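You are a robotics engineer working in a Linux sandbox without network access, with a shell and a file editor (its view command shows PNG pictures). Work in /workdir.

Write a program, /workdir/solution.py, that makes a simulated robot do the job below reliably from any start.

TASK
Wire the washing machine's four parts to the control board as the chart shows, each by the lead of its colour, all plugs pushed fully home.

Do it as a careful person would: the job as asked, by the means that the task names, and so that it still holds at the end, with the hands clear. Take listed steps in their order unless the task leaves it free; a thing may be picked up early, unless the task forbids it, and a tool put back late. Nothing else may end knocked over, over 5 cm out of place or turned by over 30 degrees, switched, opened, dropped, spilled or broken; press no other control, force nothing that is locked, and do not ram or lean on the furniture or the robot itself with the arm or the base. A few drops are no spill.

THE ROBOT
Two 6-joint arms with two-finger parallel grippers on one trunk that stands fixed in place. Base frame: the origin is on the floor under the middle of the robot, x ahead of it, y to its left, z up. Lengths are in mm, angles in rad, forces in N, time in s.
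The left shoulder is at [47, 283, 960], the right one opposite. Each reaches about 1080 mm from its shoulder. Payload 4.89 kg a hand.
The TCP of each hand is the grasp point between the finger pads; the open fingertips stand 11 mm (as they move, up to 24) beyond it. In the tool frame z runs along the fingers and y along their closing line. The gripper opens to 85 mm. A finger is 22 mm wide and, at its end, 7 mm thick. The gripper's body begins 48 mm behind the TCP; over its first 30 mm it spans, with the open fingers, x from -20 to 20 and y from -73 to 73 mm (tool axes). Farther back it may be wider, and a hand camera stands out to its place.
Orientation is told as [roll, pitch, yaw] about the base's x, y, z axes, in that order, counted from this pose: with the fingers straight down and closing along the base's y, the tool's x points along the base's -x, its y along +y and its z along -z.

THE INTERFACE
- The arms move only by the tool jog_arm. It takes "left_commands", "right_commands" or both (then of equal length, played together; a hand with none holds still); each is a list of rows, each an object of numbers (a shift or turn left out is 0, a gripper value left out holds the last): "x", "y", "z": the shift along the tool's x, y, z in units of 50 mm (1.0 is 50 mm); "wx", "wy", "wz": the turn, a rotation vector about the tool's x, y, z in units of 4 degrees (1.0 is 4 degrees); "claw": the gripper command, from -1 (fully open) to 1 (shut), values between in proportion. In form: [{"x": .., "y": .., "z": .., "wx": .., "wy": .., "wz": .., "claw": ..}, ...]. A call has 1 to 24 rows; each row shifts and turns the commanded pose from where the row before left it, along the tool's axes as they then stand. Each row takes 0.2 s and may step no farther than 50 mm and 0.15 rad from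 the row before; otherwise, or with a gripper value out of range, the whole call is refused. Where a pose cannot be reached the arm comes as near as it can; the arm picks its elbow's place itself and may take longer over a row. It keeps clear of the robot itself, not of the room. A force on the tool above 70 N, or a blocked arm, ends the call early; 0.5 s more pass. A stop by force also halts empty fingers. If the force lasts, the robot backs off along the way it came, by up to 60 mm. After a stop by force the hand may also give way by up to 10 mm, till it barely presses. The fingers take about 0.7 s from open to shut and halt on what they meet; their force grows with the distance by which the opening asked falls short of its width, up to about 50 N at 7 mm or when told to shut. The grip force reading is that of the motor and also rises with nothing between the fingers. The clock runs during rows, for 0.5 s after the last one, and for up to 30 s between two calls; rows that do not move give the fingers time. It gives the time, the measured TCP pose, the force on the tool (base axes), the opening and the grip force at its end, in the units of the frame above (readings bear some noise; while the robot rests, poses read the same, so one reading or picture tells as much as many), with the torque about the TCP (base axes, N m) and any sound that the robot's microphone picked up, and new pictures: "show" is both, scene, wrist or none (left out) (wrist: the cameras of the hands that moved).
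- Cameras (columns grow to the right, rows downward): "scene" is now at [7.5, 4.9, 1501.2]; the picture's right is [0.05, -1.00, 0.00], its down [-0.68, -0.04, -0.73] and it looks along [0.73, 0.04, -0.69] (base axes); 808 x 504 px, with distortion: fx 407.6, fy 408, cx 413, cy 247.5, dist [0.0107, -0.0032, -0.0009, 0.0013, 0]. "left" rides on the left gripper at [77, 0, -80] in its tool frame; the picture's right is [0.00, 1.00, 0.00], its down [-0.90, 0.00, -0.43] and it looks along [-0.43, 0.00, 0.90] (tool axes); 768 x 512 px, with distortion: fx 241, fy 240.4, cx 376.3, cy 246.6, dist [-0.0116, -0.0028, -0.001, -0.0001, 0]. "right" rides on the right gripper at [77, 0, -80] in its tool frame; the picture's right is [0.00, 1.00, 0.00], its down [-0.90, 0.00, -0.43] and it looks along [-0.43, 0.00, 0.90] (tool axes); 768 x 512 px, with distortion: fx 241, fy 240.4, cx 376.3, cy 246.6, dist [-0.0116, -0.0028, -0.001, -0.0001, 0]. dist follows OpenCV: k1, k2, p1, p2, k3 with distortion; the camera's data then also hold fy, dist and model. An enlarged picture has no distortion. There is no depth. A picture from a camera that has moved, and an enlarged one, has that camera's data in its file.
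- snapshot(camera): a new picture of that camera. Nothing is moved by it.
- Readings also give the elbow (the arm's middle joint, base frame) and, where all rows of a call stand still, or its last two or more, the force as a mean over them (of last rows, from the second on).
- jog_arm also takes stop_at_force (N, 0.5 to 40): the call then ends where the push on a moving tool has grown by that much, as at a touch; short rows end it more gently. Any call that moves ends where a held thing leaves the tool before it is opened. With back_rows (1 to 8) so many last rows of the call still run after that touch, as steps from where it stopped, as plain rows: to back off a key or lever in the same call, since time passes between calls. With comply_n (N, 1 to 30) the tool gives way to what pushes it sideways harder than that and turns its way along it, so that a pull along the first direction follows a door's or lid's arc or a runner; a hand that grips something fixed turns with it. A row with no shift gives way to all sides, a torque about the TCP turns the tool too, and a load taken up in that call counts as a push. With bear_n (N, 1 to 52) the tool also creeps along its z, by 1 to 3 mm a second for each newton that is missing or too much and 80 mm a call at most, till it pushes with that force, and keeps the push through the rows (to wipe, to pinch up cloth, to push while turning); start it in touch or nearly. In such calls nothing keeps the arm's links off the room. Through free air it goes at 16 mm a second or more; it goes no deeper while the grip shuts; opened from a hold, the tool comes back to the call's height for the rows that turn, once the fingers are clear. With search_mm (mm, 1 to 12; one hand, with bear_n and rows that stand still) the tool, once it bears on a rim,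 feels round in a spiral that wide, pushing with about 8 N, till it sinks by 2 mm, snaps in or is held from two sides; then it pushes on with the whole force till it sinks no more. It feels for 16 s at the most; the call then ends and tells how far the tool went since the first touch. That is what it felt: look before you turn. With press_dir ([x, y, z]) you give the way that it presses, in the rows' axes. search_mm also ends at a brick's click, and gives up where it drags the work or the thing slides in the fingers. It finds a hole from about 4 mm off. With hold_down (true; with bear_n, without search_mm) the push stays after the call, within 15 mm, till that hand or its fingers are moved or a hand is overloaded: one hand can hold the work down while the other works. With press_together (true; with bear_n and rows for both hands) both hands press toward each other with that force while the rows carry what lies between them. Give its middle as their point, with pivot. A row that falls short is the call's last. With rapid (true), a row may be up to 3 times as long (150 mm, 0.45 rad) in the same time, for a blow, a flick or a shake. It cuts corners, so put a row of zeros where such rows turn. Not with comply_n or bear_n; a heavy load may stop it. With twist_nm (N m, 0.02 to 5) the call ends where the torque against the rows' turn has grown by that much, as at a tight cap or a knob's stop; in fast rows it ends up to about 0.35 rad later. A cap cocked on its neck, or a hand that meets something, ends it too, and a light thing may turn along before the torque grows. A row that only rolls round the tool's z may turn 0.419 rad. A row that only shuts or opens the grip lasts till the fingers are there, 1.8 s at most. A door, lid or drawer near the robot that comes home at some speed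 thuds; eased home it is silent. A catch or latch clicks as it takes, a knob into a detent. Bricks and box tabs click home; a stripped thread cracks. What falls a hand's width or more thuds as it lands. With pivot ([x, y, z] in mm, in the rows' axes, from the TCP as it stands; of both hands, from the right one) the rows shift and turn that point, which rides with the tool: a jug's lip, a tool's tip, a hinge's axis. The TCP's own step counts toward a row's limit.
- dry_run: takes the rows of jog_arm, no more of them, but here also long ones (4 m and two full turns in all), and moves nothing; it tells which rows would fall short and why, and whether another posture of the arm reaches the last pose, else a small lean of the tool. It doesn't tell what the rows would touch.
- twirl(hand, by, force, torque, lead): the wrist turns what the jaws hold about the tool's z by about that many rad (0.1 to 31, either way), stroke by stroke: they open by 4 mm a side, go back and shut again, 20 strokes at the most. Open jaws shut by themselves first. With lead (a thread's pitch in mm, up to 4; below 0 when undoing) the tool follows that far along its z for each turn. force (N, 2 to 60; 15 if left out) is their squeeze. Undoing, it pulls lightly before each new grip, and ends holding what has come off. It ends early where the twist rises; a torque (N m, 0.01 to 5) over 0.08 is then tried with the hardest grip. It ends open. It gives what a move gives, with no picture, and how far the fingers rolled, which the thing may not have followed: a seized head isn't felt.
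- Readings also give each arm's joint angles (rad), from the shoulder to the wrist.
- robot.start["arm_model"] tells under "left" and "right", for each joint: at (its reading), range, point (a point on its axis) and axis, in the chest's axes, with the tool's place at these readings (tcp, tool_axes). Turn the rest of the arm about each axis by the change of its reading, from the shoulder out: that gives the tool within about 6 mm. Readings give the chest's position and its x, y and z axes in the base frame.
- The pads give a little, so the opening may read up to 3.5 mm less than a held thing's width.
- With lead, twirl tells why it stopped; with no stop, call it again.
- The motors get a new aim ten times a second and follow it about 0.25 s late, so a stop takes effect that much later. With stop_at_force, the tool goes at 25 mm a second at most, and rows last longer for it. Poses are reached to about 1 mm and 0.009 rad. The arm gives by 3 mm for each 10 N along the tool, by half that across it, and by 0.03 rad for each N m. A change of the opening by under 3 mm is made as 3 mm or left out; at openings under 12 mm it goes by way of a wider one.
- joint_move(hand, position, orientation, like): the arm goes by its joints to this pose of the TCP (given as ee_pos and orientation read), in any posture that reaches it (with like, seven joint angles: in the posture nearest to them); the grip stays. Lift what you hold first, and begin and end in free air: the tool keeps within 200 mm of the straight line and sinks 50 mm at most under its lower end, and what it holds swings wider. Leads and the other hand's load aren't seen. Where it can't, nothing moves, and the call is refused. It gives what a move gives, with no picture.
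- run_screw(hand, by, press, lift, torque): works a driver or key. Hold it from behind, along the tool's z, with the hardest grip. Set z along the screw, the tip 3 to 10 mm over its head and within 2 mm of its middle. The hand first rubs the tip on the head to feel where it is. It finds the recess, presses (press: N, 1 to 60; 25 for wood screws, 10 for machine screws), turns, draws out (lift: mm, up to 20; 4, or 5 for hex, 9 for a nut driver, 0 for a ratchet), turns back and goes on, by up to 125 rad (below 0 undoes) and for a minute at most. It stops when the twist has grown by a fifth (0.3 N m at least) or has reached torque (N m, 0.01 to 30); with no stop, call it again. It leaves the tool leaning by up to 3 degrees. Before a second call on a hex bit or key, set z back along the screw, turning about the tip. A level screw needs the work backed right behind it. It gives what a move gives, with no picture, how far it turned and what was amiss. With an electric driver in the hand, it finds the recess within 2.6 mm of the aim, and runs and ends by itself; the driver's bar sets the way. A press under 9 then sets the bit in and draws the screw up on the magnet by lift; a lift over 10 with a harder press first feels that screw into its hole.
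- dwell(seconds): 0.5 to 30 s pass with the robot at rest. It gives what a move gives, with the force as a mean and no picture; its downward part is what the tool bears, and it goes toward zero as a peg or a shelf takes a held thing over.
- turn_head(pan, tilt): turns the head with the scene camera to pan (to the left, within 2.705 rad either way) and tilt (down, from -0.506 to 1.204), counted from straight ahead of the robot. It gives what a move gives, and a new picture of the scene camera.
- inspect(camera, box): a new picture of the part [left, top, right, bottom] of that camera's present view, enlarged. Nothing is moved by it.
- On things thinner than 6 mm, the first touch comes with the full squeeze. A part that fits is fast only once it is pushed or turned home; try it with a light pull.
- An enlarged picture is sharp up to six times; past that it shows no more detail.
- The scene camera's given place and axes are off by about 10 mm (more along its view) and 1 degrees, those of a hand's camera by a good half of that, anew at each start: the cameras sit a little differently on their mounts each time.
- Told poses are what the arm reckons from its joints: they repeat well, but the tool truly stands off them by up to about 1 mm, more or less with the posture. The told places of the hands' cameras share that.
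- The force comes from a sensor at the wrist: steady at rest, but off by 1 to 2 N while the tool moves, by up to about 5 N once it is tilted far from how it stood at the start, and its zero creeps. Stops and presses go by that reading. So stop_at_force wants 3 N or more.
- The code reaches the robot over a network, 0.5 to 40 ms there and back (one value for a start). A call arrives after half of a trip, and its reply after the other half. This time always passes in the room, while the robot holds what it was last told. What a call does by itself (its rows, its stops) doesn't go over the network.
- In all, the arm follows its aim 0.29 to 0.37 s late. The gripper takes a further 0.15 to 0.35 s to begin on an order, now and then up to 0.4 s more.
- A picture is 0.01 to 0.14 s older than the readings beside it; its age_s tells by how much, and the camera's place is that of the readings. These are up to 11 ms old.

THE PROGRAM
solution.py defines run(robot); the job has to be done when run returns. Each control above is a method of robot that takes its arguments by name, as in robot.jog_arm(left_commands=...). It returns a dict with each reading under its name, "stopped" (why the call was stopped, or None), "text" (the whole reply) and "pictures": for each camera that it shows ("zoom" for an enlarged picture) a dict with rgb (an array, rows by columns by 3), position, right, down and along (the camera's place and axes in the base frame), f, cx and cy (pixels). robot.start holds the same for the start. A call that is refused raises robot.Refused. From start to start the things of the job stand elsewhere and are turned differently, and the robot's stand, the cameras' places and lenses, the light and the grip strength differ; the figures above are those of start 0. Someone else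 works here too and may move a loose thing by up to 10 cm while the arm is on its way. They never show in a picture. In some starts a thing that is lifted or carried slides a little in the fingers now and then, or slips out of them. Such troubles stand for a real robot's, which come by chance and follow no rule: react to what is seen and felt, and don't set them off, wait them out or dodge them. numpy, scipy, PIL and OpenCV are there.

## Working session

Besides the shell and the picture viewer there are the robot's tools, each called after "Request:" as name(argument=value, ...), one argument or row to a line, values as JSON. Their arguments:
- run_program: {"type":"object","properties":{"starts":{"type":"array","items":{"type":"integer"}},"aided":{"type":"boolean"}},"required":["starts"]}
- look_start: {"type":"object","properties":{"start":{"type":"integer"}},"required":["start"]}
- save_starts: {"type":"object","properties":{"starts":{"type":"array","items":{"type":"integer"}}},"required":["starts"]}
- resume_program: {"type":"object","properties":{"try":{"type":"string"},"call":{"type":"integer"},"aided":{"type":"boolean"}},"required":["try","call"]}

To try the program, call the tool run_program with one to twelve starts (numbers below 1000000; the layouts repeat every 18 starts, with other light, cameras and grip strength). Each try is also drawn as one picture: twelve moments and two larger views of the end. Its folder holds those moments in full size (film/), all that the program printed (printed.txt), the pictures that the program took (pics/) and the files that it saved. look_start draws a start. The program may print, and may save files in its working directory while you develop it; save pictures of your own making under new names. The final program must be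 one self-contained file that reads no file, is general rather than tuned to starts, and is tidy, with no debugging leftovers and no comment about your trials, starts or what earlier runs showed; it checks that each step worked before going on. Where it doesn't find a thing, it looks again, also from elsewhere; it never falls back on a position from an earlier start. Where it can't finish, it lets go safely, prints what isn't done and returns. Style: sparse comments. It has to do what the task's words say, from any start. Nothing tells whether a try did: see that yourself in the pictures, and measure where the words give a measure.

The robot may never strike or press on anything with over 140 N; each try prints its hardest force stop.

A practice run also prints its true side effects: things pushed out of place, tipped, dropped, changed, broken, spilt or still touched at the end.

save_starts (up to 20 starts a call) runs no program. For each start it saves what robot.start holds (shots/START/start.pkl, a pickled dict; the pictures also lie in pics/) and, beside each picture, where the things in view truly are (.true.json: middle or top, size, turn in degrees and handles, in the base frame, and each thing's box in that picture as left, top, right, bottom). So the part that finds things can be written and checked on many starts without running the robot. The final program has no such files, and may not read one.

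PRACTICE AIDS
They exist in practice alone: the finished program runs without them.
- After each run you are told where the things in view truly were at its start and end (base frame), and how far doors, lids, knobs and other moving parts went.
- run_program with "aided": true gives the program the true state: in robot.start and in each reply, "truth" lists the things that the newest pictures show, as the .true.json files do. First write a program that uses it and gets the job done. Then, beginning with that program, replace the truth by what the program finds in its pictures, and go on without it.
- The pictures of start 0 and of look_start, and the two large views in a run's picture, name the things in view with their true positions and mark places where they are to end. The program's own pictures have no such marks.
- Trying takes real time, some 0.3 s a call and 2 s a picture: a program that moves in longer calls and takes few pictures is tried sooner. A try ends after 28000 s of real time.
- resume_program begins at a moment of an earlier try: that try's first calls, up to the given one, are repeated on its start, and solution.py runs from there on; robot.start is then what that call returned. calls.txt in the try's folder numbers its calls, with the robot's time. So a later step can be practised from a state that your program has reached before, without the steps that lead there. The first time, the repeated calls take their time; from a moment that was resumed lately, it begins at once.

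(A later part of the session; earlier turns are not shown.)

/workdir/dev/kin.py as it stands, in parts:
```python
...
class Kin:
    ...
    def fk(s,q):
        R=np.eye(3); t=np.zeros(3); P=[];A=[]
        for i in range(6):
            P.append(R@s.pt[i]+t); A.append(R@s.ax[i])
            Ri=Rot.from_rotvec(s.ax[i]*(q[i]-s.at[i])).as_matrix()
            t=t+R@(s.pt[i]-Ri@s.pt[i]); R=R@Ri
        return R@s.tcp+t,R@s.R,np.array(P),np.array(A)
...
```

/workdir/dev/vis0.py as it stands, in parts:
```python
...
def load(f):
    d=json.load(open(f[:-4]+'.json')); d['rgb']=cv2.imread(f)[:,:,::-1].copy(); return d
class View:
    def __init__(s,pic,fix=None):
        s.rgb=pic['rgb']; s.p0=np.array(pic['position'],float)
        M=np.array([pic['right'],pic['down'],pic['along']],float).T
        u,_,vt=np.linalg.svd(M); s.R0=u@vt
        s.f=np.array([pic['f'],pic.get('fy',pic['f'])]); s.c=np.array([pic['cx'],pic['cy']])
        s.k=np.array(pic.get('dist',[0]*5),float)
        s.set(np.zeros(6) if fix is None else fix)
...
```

```bash
cd /workdir; mkdir -p src; cat > src/a_geom.py <<'E'
"""Wires a washing machine's four parts to the control board, as the chart on the table shows.

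The plugs lie flat and the sockets face up, so each plug is gripped with the hand leaning over its
cable, tipped nose down and pushed home with the hand leaning the other way.
Lengths are in mm, angles in rad, forces in N.
"""
import itertools
import math

import cv2
import numpy as np
from scipy.optimize import least_squares, linear_sum_assignment
from scipy.spatial.transform import Rotation

X, Y, Z = np.eye(3)
DEG = math.pi / 180

# Plug axes: toward the nose, across the wide side, across the thin side; origin in the body's middle.
BODY = np.array([12.0, 9.0, 7.5])
EDGE_RADIUS = 1.0
NOSE_TIP = 25.0
NOSE_LENGTH = NOSE_TIP - BODY[0]
LEAD_SPAN = 275.0

# Panel axes: away from the robot, along the row of sockets, up; origin amid the sockets' tops.
SOCKET_ROW = np.array([276.0, 170.0, 72.0, 24.0, -24.0, -72.0, -170.0, -270.0])
BOARD_SOCKETS = (2, 3, 4, 5)
PART_SOCKETS = (0, 1, 6, 7)
SOCKET_OVER_TABLE = 47.0
SOCKET_OVER_PANEL = 35.0
BENCH_HEIGHT = 750.0

FINGER_TIP = 23.5
FINGER_HALF_WIDTH = 11.0

# Hue range in degrees and least saturation.
COLOURS = {"red": (-25, 17, 0.5), "yellow": (39, 72, 0.52), "green": (95, 165, 0.33), "blue": (205, 245, 0.4)}


class Trouble(Exception):
    """A step didn't work out."""


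def unit(v):
    return v / np.linalg.norm(v)


def wrap(angle):
    return (angle + math.pi) % (2 * math.pi) - math.pi


def turned(rotvec):
    return Rotation.from_rotvec(rotvec).as_matrix()


def rotvec_of(matrix):
    return Rotation.from_matrix(matrix).as_rotvec()


def level(angle):
    return np.array([math.cos(angle), math.sin(angle), 0.0])


def bearing(v):
    return math.atan2(v[1], v[0])


def angle_about(axis, a, b):
    return math.atan2(axis @ np.cross(a, b), a @ b - (a @ axis) * (b @ axis))


def tool_axes(heading, tilt):
    """Hand with its camera on the side `heading`; a positive tilt swings the fingers to that side."""
    x = level(heading) * math.cos(tilt) + Z * math.sin(tilt)
    z = level(heading) * math.sin(tilt) - Z * math.cos(tilt)
    return np.column_stack([x, np.cross(z, x), z])


def heading_of(axes):
    return math.atan2(axes[0, 1], -axes[1, 1])


class Pose:
    """A place and three axes (the columns of R)."""

    def __init__(self, p, R):
        self.p, self.R = np.asarray(p, float), np.asarray(R, float)

    def __matmul__(self, other):
        return Pose(self.at(other.p), self.R @ other.R)

    def at(self, local):
        return self.p + np.asarray(local, float) @ self.R.T

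    def local(self, point):
        return (np.asarray(point, float) - self.p) @ self.R

    def inverse(self):
        return Pose(-self.p @ self.R, self.R.T)

    def shifted(self, by):
        return Pose(self.p + by, self.R)


def grid(a, b):
    return np.stack(np.broadcast_arrays(a[:, None], b[None, :], 0.0), -1)


def span(half, step):
    return np.arange(-half, half + step / 2, step)
E
cat > src/b_vision.py <<'E'


class View:
    """A picture with its camera. `mount` corrects the told camera pose, `balance` the colour cast."""

    def __init__(self, picture, mount=np.zeros(6), balance=np.ones(3)):
        self.rgb, self.balance = picture["rgb"], balance
        u, _, vt = np.linalg.svd(np.array([picture["right"], picture["down"], picture["along"]], float).T)
        self.told = Pose(picture["position"], u @ vt)
        self.focal = np.array([picture["f"], picture.get("fy", picture["f"])])
        self.centre = np.array([picture["cx"], picture["cy"]])
        self.dist = np.array(picture.get("dist", np.zeros(5)), float)
        self.size = np.array(self.rgb.shape[1::-1])
        self.remount(mount)

    def remount(self, mount):
        self.pose = self.told @ Pose(mount[:3], turned(mount[3:]))
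        return self

    def _distort(self, n):
        k1, k2, p1, p2, k3 = self.dist
        x, y = n[..., 0], n[..., 1]
        r = np.minimum(x * x + y * y, 5.0)
        gain = 1 + r * (k1 + r * (k2 + r * k3))
        return np.stack([x * gain + 2 * p1 * x * y + p2 * (r + 2 * x * x),
                         y * gain + p1 * (r + 2 * y * y) + 2 * p2 * x * y], -1)

    def project(self, points):
        c = self.pose.local(points)
        n = np.clip(c[..., :2] / np.maximum(c[..., 2:], 1e-3), -5, 5)
        return self._distort(n) * self.focal + self.centre

    def sees(self, points):
        pixel = self.project(points)
        return ((pixel >= 0) & (pixel <= self.size - 1)).all(-1)

    def ray(self, pixel):
        seen = (np.asarray(pixel, float) - self.centre) / self.focal
        n = seen.copy()
        for _ in range(6):
            n += seen - self._distort(n)
        return unit(self.pose.R @ np.append(n, 1.0))

    def colours(self):
        return (self.rgb * self.balance).astype(np.float32)

    def sample(self, points):
        pixel = self.project(points).astype(np.float32)
        return cv2.remap(self.colours(), pixel[..., 0], pixel[..., 1], cv2.INTER_LINEAR)


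def colour_mask(image, colour):
    low, high, saturation = COLOURS[colour]
    hue, sat, value = cv2.split(cv2.cvtColor(image, cv2.COLOR_RGB2HSV))
    return (((hue - low) % 360 < high - low) & (sat > saturation) & (sat * value > 7)).astype(np.uint8)


def disc(radius):
    size = 2 * max(1, round(radius)) + 1
    return cv2.getStructuringElement(cv2.MORPH_ELLIPSE, (size, size))


def hole_match(view, frame, half_u, half_v, step, blur):
    """How much each place of the frame's plane looks like a socket's black hole in its white top."""
    u, v = span(10, step), span(12, step)
    hole = np.outer(np.clip((6.5 - abs(u)) / step + 0.5, 0, 1), np.clip((4.7 - abs(v)) / step + 0.5, 0, 1))
    template = cv2.GaussianBlur((1 - hole).astype(np.float32), (0, 0), blur / step)
    image = view.sample(frame.at(grid(span(half_u + 10, step), span(half_v + 12, step)))).mean(-1)
    return cv2.matchTemplate(image, template, cv2.TM_CCOEFF_NORMED)


def find_hole(view, frame, reach):
    """The pixel of the hole near the frame's origin, or None."""
    step = 0.25
    if not view.sees(frame.p):
        return None
    match = hole_match(view, frame, reach, reach, step, 0.6)
    i, j = np.unravel_index(match.argmax(), match.shape)
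    if match[i, j] < 0.88 or not (0 < i < len(match) - 1 and 0 < j < len(match) - 1):
        return None
    peak = [k + (m[0] - m[2]) / (2 * (m[0] + m[2] - 2 * m[1]))
            for k, m in ((i, match[i - 1:i + 2, j]), (j, match[i, j - 1:j + 2]))]
    return view.project(frame.at([peak[0] * step - reach, peak[1] * step - reach, 0]))


def find_socket_row(view, frame, half_u, half_v, yaw_range, blur):
    """The panel's frame from the pattern of its holes; their spacing gives the height."""
    match = np.maximum(hole_match(view, frame, half_u, half_v, 1.0, blur), 0) ** 4
    match = cv2.resize(cv2.dilate(match, np.ones((3, 5), np.uint8)), None, fx=0.5, fy=0.5, interpolation=cv2.INTER_AREA)
    pad, (rows, cols) = 170, match.shape
    padded = np.pad(match, pad)
    best = (0,)
    for yaw, scale in itertools.product(span(yaw_range, 0.6 * DEG), 1 + span(0.09, 0.01)):
        shifts = pad + np.rint(np.outer(SOCKET_ROW * scale / 2, level(yaw + math.pi / 2)[:2])).astype(int)
        total = sum(padded[i:i + rows, j:j + cols] for i, j in shifts)
        i, j = np.unravel_index(total.argmax(), total.shape)
        if total[i, j] > best[0]:
            best = (total[i, j], yaw, scale, frame.at([2 * i + 0.5 - half_u, 2 * j + 0.5 - half_v, 0]))
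    if best[0] < 3:
        return None
    _, yaw, scale, middle = best
    return Pose(view.pose.p + (middle - view.pose.p) / scale, turned(Z * yaw) @ frame.R)


def ray_miss(view, pixel, point):
    """By how much a pixel's ray misses a point, across the picture."""
    ray, offset = view.ray(pixel), point - view.pose.p
    return (offset - ray * (offset @ ray)) @ view.pose.R[:, :2]


def mount_prior(mount):
    return np.r_[mount[:3] * 0.05, mount[3:] * 25]


def chart_text(brightness, region):
    """The white writing in one of the chart's black fields, upright and cropped."""
    outline = cv2.convexHull(cv2.findNonZero(region))[:, 0].astype(np.float32)
    corners = outline[[np.argmax(outline @ d) for d in ((-1, -1), (1, -1), (1, 1), (-1, 1))]]
    width, height = 160, 80
    warp = cv2.getPerspectiveTransform(corners, np.float32([[0, 0], [width, 0], [width, height], [0, height]]))
    field = cv2.warpPerspective(brightness, warp, (width, height))[5:-5, 4:-4]
    ink = cv2.findNonZero((field > (field.min() + field.max()) / 2).astype(np.uint8))
    x, y, w, h = cv2.boundingRect(ink)
    return field[y:y + h, x:x + w]


def read_chart(view):
    """For each colour whose bar joins two black fields: the writing at the bar's left and right."""
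    image = cv2.GaussianBlur(view.colours(), (0, 0), 0.7)
    brightness = image.max(-1)
    dark = (brightness < 0.33 * np.percentile(brightness, 95)).astype(np.uint8)
    fields = cv2.connectedComponents(dark)[1]
    rows = {}
    for colour in COLOURS:
        count, labels, stats, _ = cv2.connectedComponentsWithStats(colour_mask(image, colour) & (1 - dark))
        for k in sorted(range(1, count), key=lambda k: -stats[k, cv2.CC_STAT_AREA])[:6]:
            ys, xs = np.nonzero(labels == k)
            length = np.ptp(xs)
            if length < 40 or not 0.03 < len(xs) / length ** 2 < 0.15:
                continue
            line = np.polyfit(xs, ys, 1)
            ends = []
            for end, way in ((xs.min(), -1), (xs.max(), 1)):
                x = np.rint(end + way * np.linspace(1, 0.08 * length, 8))
                hit = fields[np.clip(np.rint(np.polyval(line, x)), 0, len(dark) - 1).astype(int),
                             np.clip(x, 0, dark.shape[1] - 1).astype(int)]
                region = (fields == np.bincount(hit[hit > 0], minlength=1).argmax()).astype(np.uint8)
                if hit.any() and 0.04 < region.sum() / length ** 2 < 0.3:
                    ends.append(chart_text(brightness, region))
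            if len(ends) == 2:
                rows[colour] = ends
                break
    return rows


def text_likeness(text, label):
    """How well writing from the chart fits a label, which is sampled at 3 pixels a mm."""
    best = -1.0
    for height, width in itertools.product(range(15, 40, 2), range(16, 112, 2)):
        if 0.5 < (width / height) / (text.shape[1] / text.shape[0]) < 1.7:
            template = cv2.resize(text, (width, height), interpolation=cv2.INTER_AREA)
            template = cv2.copyMakeBorder(template, 3, 3, 5, 5, cv2.BORDER_CONSTANT, value=float(text.min()))
            best = max(best, cv2.matchTemplate(-label, template, cv2.TM_CCOEFF_NORMED).max())
    return best


class Silhouette:
    """Signed distance to the outline of one colour, in a plane square to the line of sight."""

    def __init__(self, view, centre, colour, half=40.0, step=0.16):
        self.eye, self.half, self.step = view.pose.p, half, step
        self.range = np.linalg.norm(centre - self.eye)
        z = unit(centre - self.eye)
        x = unit(np.cross(view.pose.R[:, 1], z))
        self.plane = Pose(centre, np.column_stack([x, np.cross(z, x), z]))
        image = cv2.GaussianBlur(view.sample(self.plane.at(grid(span(half, step), span(half, step)))), (0, 0), 1.0)
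        mask = cv2.morphologyEx(colour_mask(image, colour), cv2.MORPH_CLOSE, disc(0.5 / step))
        mask = cv2.morphologyEx(mask, cv2.MORPH_OPEN, disc(0.5 / step))
        outside, inside = (np.minimum(cv2.distanceTransform(m, cv2.DIST_L2, 5), 500) for m in (1 - mask, mask))
        distance = cv2.GaussianBlur(np.where(mask, 0.5 - inside, outside - 0.5) * step, (0, 0), 1.0)
        self.field = np.dstack([distance, *np.gradient(distance, step)]).astype(np.float32)

    def thick_spots(self):
        """Rays through the middles of patches that are too thick to be cable, the nearest first."""
        count, _, _, middles = cv2.connectedComponentsWithStats((self.field[..., 0] < -4.8).astype(np.uint8))
        spots = sorted((m[::-1] * self.step - self.half for m in middles[1:count]), key=np.linalg.norm)
        return [unit(self.plane.at([u, v, 0]) - self.eye) for u, v in spots]

    def distance(self, points):
        """The distance at each point's own depth, and its gradient in space."""
        c = (points - self.eye) @ self.plane.R
        depth = c[..., 2:] / self.range
        flat = c[..., :2] / depth
        pixel = ((flat + self.half) / self.step).astype(np.float32)
        f = cv2.remap(self.field, pixel[..., 1], pixel[..., 0], cv2.INTER_LINEAR, borderMode=cv2.BORDER_REPLICATE)
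        along = (f[..., :1] - (f[..., 1:] * flat).sum(-1, keepdims=True)) / self.range
        return f[..., 0] * depth[..., 0], np.concatenate([f[..., 1:], along], -1) @ self.plane.R.T


def body_edges():
    """Points on the edges of the body's core, with the normals of the two faces that meet there."""
    core, rows = BODY - EDGE_RADIUS, []
    for i, j, k in ((0, 1, 2), (1, 0, 2), (2, 0, 1)):
        for a, b, t in itertools.product((-1, 1), (-1, 1), np.linspace(-0.9, 0.9, 8 if i == 0 else 6)):
            point, first, second = np.zeros((3, 3))
            point[[i, j, k]] = core[[i, j, k]] * [t, a, b]
            first[j], second[k] = a, b
            if not (i and a < 0 and abs(t) < 0.5):
                rows.append((point, first, second))
    return np.array(rows).transpose(1, 0, 2)


EDGE_POINTS, EDGE_FACE_A, EDGE_FACE_B = body_edges()
SLEEVE = np.array([(along, side * radius) for along, radius in ((-16, 3.3), (-17.5, 3.0), (-19, 2.7)) for side in (-1, 1)])


def outline_errors(silhouette, p, R):
    """For many plug poses: outline points, their distance from the seen outline, its gradient, their weight."""
    eye = np.einsum("nij,ni->nj", R, silhouette.eye - p)[:, None]
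    sight = eye - EDGE_POINTS
    on_outline = ((sight * EDGE_FACE_A).sum(-1) > 0) != ((sight * EDGE_FACE_B).sum(-1) > 0)
    across = np.cross(X, eye)
    across /= np.linalg.norm(across, axis=-1, keepdims=True) + 1e-9
    local = np.concatenate([EDGE_POINTS + 0 * eye, SLEEVE[:, :1] * X + SLEEVE[:, 1:] * across], 1)
    arms = local @ R.transpose(0, 2, 1)
    error, gradient = silhouette.distance(p[:, None] + arms)
    error[:, :len(EDGE_POINTS)] += EDGE_RADIUS
    sleeve_clear = abs(eye[..., 0]) < 0.75 * np.linalg.norm(eye[..., 1:], axis=-1) + 0 * SLEEVE[:, 0]
    return arms, error, gradient, np.concatenate([on_outline, sleeve_clear], 1).astype(float)


def fit_plug(silhouettes, guesses, slack, axes=np.eye(3)):
    """Fits the plug's outline from each guess; returns the best pose and the share of outline that fits.

    `slack` is how far the pose may stray from its guess, along and about `axes`.
    """
    p, R = np.array([g.p for g in guesses]), np.array([g.R for g in guesses])
    stiffness = np.kron(np.eye(2), axes) @ np.diag((0.4 / np.asarray(slack)) ** 2) @ np.kron(np.eye(2), axes).T
    strayed = np.zeros((len(p), 6))
    for scale in (4, 3, 2, 2, 1.5, 1, 1, 0.7, 0.7, 0.5, 0.5, 0.4, 0.4, 0.4, 0.4):
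        normal = stiffness + np.diag([1, 1, 1, 100, 100, 100]) * 0.02 * scale ** 2 + 0 * strayed[..., None]
        slope = strayed @ stiffness
        for silhouette in silhouettes:
            arms, error, gradient, weight = outline_errors(silhouette, p, R)
            weight /= (1 + (error / scale) ** 2) ** 2
            jacobian = np.concatenate([gradient, np.cross(arms, gradient)], -1)
            normal += np.einsum("nk,nki,nkj->nij", weight, jacobian, jacobian)
            slope += np.einsum("nk,nki->ni", weight * error, jacobian)
        change = -np.linalg.solve(normal, slope[..., None])[..., 0]
        strayed += change
        p, R = p + change[:, :3], turned(change[:, 3:]) @ R
    share = 0
    for silhouette in silhouettes:
        _, error, _, weight = outline_errors(silhouette, p, R)
        share += (weight * np.exp(-(error / 0.7) ** 2)).sum(1) / np.maximum(weight.sum(1), 1) / len(silhouettes)
    best = share.argmax()
    return Pose(p[best], R[best]), share[best]


def plug_axes(yaw, pitch, roll):
    return Rotation.from_euler("xyz", [roll, -pitch, yaw]).as_matrix()


def closest_point(eyes, rays):
    across = [np.eye(3) - np.outer(r, r) for r in rays]
    point = np.linalg.solve(sum(across) + 1e-9 * np.eye(3), sum(a @ e for a, e in zip(across, eyes)))
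    return point, max(np.linalg.norm(a @ (point - e)) for a, e in zip(across, eyes))


def locate_plug(views, near, colour, table, taken):
    """The pose and fit of a loose plug seen in several views; `taken` are the places of seated plugs."""
    rough = [Silhouette(view, near, colour, 70.0, 0.4) for view in views]
    best = (None, 0.0)
    for pair in itertools.combinations(rough, 2):
        for rays in itertools.product(*(s.thick_spots()[:3] for s in pair)):
            middle, miss = closest_point([s.eye for s in pair], rays)
            if miss > 5 or np.linalg.norm(middle - near) > 120 or any(np.linalg.norm(middle - t) < 20 for t in taken):
                continue
            fine = [Silhouette(view, middle, colour) for view in views]
            yaws = np.arange(0, 360, 20) * DEG
            lying = [Pose([*middle[:2], table + height], plug_axes(yaw, 0, roll))
                     for yaw in yaws for roll, height in ((0, BODY[2]), (90 * DEG, BODY[1]))]
            found = fit_plug(fine, lying, [30, 30, 0.4, 0.003, 0.003, 1])
            anyhow = [Pose(middle, plug_axes(yaw, pitch * DEG, roll * DEG))
                      for yaw in yaws for pitch in (-70, -35, 0, 35, 70) for roll in (0, 45, 90, 135)]
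            propped = fit_plug(fine, anyhow + [found[0]], [30, 30, 30, 1, 1, 1])
            if propped[1] > found[1] + 0.04:
                found = propped
            best = max(best, found, key=lambda f: f[1])
        if best[1] > 0.75:
            break
    return best
E
cat > src/c_arm.py <<'E'


class Linkage:
    """Inverse kinematics of one arm, in the posture that it starts in."""

    def __init__(self, start, name):
        model, joints = start["arm_model"][name], [0, 1, 3, 4, 5, 6]
        chest = Pose(start["chest position"], np.array(start["chest axes"]).T)
        self.rest, self.limits = np.array(model["at"])[joints], np.array(model["range"])[joints]
        points = chest.at(np.array(model["point"])[joints])
        axes = [unit(chest.R @ model["axis"][j]) for j in joints]
        tool = chest @ Pose(model["tcp"], np.array(model["tool_axes"]).T)
        wrist = tool.p + tool.R[:, 2] * ((points[4] - tool.p) @ tool.R[:, 2])
        self.base, self.hand_length = points[0], np.linalg.norm(tool.p - wrist)
        self.offset, self.knuckle = (wrist - self.base) @ axes[1], (wrist - points[3]) @ axes[4]
        self.upper, self.fore = (np.linalg.norm(np.cross(points[k + 1] - points[k], axes[1])) for k in (1, 2))
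        self.branch = np.sign(axes[4] @ np.cross(axes[1], tool.R[:, 2]))
        self.signs = np.sign([axes[0] @ Z, 1, axes[2] @ axes[1], axes[3] @ axes[1], 1, axes[5] @ tool.R[:, 2]])
        self.rest_angles = self._angles(tool)[0]

    def _angles(self, pose):
        x, _, z = pose.R.T
        wrist = pose.p - z * self.hand_length
        out = wrist - self.base
        swing = bearing(out) - math.asin(np.clip(self.offset / math.hypot(out[0], out[1]), -1, 1))
        ahead, pivot = level(swing), level(swing + math.pi / 2)
        bend_axis = self.branch * unit(np.cross(pivot, z))
        knuckle = wrist - bend_axis * self.knuckle
        forward, up = (knuckle - self.base) @ ahead, knuckle[2] - self.base[2]
        length = math.hypot(forward, up)
        elbow = math.acos(np.clip((length ** 2 - self.upper ** 2 - self.fore ** 2) / (2 * self.upper * self.fore), -1, 1))
        shoulder = math.atan2(forward, up) - math.atan2(self.fore * math.sin(elbow), self.upper + self.fore * math.cos(elbow))
        angles = [swing, shoulder, elbow, angle_about(pivot, Z, bend_axis) - shoulder - elbow,
                  angle_about(bend_axis, pivot, z), angle_about(z, bend_axis, x)]
        return np.array(angles), self.upper + self.fore - length, np.array([wrist, knuckle, knuckle - pivot * self.offset])

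    def solve(self, pose):
        """Joint angles, spare reach (below 0 where the pose can't be had) and the wrist's three housings."""
        angles, spare, housings = self._angles(pose)
        middle = self.limits.mean(1)
        joints = middle + wrap(self.rest + self.signs * (angles - self.rest_angles) - middle)
        if (abs(joints - middle) > np.ptp(self.limits, axis=1) / 2 - 0.04).any() or abs(math.sin(joints[4])) < 0.3:
            spare = -1.0
        return joints, spare, housings


def hand_spheres(opening):
    """The hand as spheres (x, y, z, radius) in the tool's axes."""
    spheres = [(0, 0, -100, 42), (0, 0, -135, 42), (83, 0, -90, 19), (55, 0, -105, 10), (0, 0, -62, 20)]
    spheres += [(-48, y, z, 10) for y in (-10, 10) for z in (-88, -118)]
    for side in (-1, 1):
        gap = opening / 2
        spheres += [(x, side * (gap + 3.5), z, 3.5) for x in (-7.5, 7.5) for z in (FINGER_TIP - 3.5, 13, 6, -1, -8)]
        spheres += [(x, side * (gap + 9), z, 4) for x in (-4, 4) for z in (6, -2)]
        spheres += [(0, side * (gap + 12), -18, 13), (0, side * (gap + 21), -38, 17), (0, side * (gap / 2 + 32), -62, 20)]
    return np.array(spheres, float)


def between(a, b, spin, step, angle):
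    """Poses from a to b, turning by `spin` about the vertical on the way."""
    rest = rotvec_of(turned(-Z * spin) @ b.R @ a.R.T)
    count = max(1, math.ceil(max(np.linalg.norm(b.p - a.p) / step, math.hypot(spin, np.linalg.norm(rest)) / angle)))
    return [Pose(a.p + (b.p - a.p) * t, turned(Z * spin * t) @ turned(rest * t) @ a.R) for t in np.arange(1, count + 1) / count]


class Arm:
    """Moves one arm and keeps track of its commanded pose."""

    def __init__(self, robot, name):
        self.robot, self.name, self.reply = robot, name, robot.start
        self.side = 1 if name == "left" else -1
        self.linkage = Linkage(robot.start, name)
        self.aim = self.pose

    @property
    def pose(self):
        R = Rotation.from_euler("xyz", self.reply[f"{self.name}_orientation"]).as_matrix()
        return Pose(self.reply[f"{self.name}_ee_pos"], R @ tool_axes(math.pi, 0))

    @property
    def opening(self):
        return self.reply[f"{self.name}_opening"]

    @property
    def force(self):
        return np.array(self.reply[f"{self.name}_wrist_force"], float)

    def send(self, rows, **options):
        self.reply = self.robot.jog_arm(**{f"{self.name}_commands": rows}, **options)
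        if self.reply["stopped"]:
            self.aim = self.pose
        return not self.reply["stopped"]

    def follow(self, poses, **options):
        """Goes through the poses, one to a row; False if the arm was stopped."""
        for first in range(0, len(poses), 24):
            rows = []
            for pose in poses[first:first + 24]:
                step = self.aim.inverse() @ pose
                values = np.r_[step.p / 50, rotvec_of(step.R) / (4 * DEG)]
                rows.append(dict(zip(("x", "y", "z", "wx", "wy", "wz"), map(float, values))))
                self.aim = pose
            if not self.send(rows, **options):
                return False
        return True

    def line(self, goal, step=20.0, **options):
        spin = wrap(heading_of(goal.R) - heading_of(self.aim.R))
        return self.follow(between(self.aim, goal, spin, step, 0.1), **options)

    def open_to(self, opening):
        self.send([{"claw": float(1 - opening / 42.5)}])

    def shut(self):
        self.open_to(0)
        return self.opening
E
cat > dev/t1.py <<'E'
import sys,pickle,glob,json,time
for f in ('a_geom','b_vision','c_arm'): exec(open(f'src/{f}.py').read())
np.set_printoptions(precision=2,suppress=True,linewidth=160)
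sys.path.insert(0,'dev')
from kin import Kin
from vis0 import load
st=pickle.load(open('shots/3/start.pkl','rb'))
for h,sg in (('left',1),('right',-1)):
    L=Linkage(st,h); K=Kin(st,h); print(L.upper,L.fore,L.offset,L.knuckle,L.hand_length)
    for p,psi,t in (([700,200*sg,800],90*sg,60),([800,0,830],120*sg,-30),([700,300*sg,800],-60*sg,40)):
        P=Pose(p,tool_axes(psi*DEG,t*DEG)); q,sp,hs=L.solve(P); pp,RR,pts,_=K.fk(q); print(q,sp,pp-P.p,abs(RR-P.R).max().round(3),hs[1]-pts[4],hs[2]-pts[3])
for i in range(18):
    st=pickle.load(open(f'shots/{i}/start.pkl','rb')); t=time.time()
    f=find_socket_row(View(st['pictures']['scene']),Pose([850,0,BENCH_HEIGHT+47],np.eye(3)),250,600,15*DEG,1.5)
    print(i,f and (f.p,round(bearing(f.R[:,0])/DEG,1)),round(time.time()-t,1))
FIX=np.r_[-0.76,5.09,1.95,np.radians([.12,.61,-.25])]
vs=[View(load(f'runs/003_start0/pics/{f}_zoom.png'),FIX) for f in ('008','010','018')]
for sel in ((0,1),(0,2),(1,2),(0,1,2)):
    t=time.time(); P,s=locate_plug([vs[i] for i in sel],np.array([640,57,747.]),'yellow',740,[]); print(P and (P.p,Rotation.from_matrix(P.R).as_euler('xyz')/DEG),s,time.time()-t)
r=read_chart(View(load('runs/002_start0/pics/004_zoom.png'))); print({k:[a.shape for a in v] for k,v in r.items()})
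E
python3 dev/t1.py
```

```text
425.0322829693753 392.0721284138762 -134.04243659646806 99.99845972440687 242.03364291810527
[ 0.42  0.98  1.19  1.55  2.48 -0.85] 139.7646564038307 [-0.    0.01  0.07] 0.0 [ 0.05 -0.   -0.06] [ 2.84  6.43 -0.02]
[ 0.25  0.88  1.32  2.58  1.21 -0.72] 171.5793040589897 [-0.02  0.03 -0.01] 0.0 [0.06 0.   0.01] [ 1.76  6.81 -0.02]
[-0.27  0.63  1.98  2.82  0.9   1.9 ] 368.8594951759943 [ 0.06  0.07 -0.02] 0.0 [0.06 0.03 0.  ] [-1.86  6.78 -0.01]
425.03971569646944 392.02805078891487 134.04081198031926 -100.01892772902136 241.9767067209767
[ 0.42  0.98  1.19  1.55  2.48 -0.85] 139.6021934067985 [ 0.   -0.01  0.01] 0.0 [ 0.01  0.02 -0.02] [ 2.84 -6.43 -0.01]
[ 0.25  0.88  1.32  2.58  1.21 -0.72] 171.300285620031 [-0.   -0.02  0.  ] 0.0 [0.02 0.02 0.01] [ 1.77 -6.81 -0.01]
[-0.27  0.63  1.98  2.82  0.9   1.9 ] 368.47564846156564 [ 0.02 -0.02  0.01] 0.0 [0.03 0.01 0.  ] [-1.85 -6.78 -0.  ]
0 (array([840.17,  50.05, 803.97]), -1.8) 0.5
1 (array([ 892.94, -126.9 ,  811.11]), -0.6) 0.4
2 (array([ 850.28, -119.7 ,  767.71]), 0.0) 0.4
3 (array([890.41,  42.36, 830.62]), 1.2) 0.4
4 (array([845.17,  -1.13, 782.39]), -0.6) 0.4
5 (array([837.1 , -62.59, 782.64]), 0.0) 0.4
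6 (array([887.63, -53.72, 767.53]), -0.6) 0.4
7 (array([839.77, -37.06, 767.63]), -1.8) 0.4
8 (array([857.49,   6.64, 782.62]), 0.0) 0.4
9 (array([849.34,  -9.71, 782.65]), -1.2) 0.4
10 (array([906.41,  21.27, 767.59]), 1.2) 0.4
11 (array([830.73,   4.51, 789.89]), -0.6) 0.4
12 (array([841.19, -28.01, 782.66]), 1.2) 0.4
13 (array([844.88,   4.57, 789.9 ]), 1.2) 0.4
14 (array([837.07, -30.  , 782.59]), 0.0) 0.4
15 (array([860.5,  -3.5, 797. ]), -0.6) 0.4
16 (array([848.93,  91.39, 789.92]), -1.2) 0.4
17 (array([830.5, -15.5, 797. ]), 0.0) 0.4
(array([638.57,  53.55, 749.61]), array([ 2.26, -1.55, 96.08])) 0.7705110925318515 0.39629459381103516
(array([638.46,  53.14, 747.24]), array([-0.03,  0.  , 96.62])) 0.8495503534286193 0.38707756996154785
(array([638.64,  54.21, 748.02]), array([ 0.05,  0.03, 96.75])) 0.7702977757260963 0.41486358642578125
(array([638.5 ,  53.54, 749.8 ]), array([ 2.2 , -2.17, 96.6 ])) 0.7396347975133885 1.673741102218628
{'red': [(58, 53), (47, 131)], 'yellow': [(60, 57), (42, 132)], 'green': [(58, 53), (46, 131)], 'blue': [(58, 55), (42, 133)]}
```

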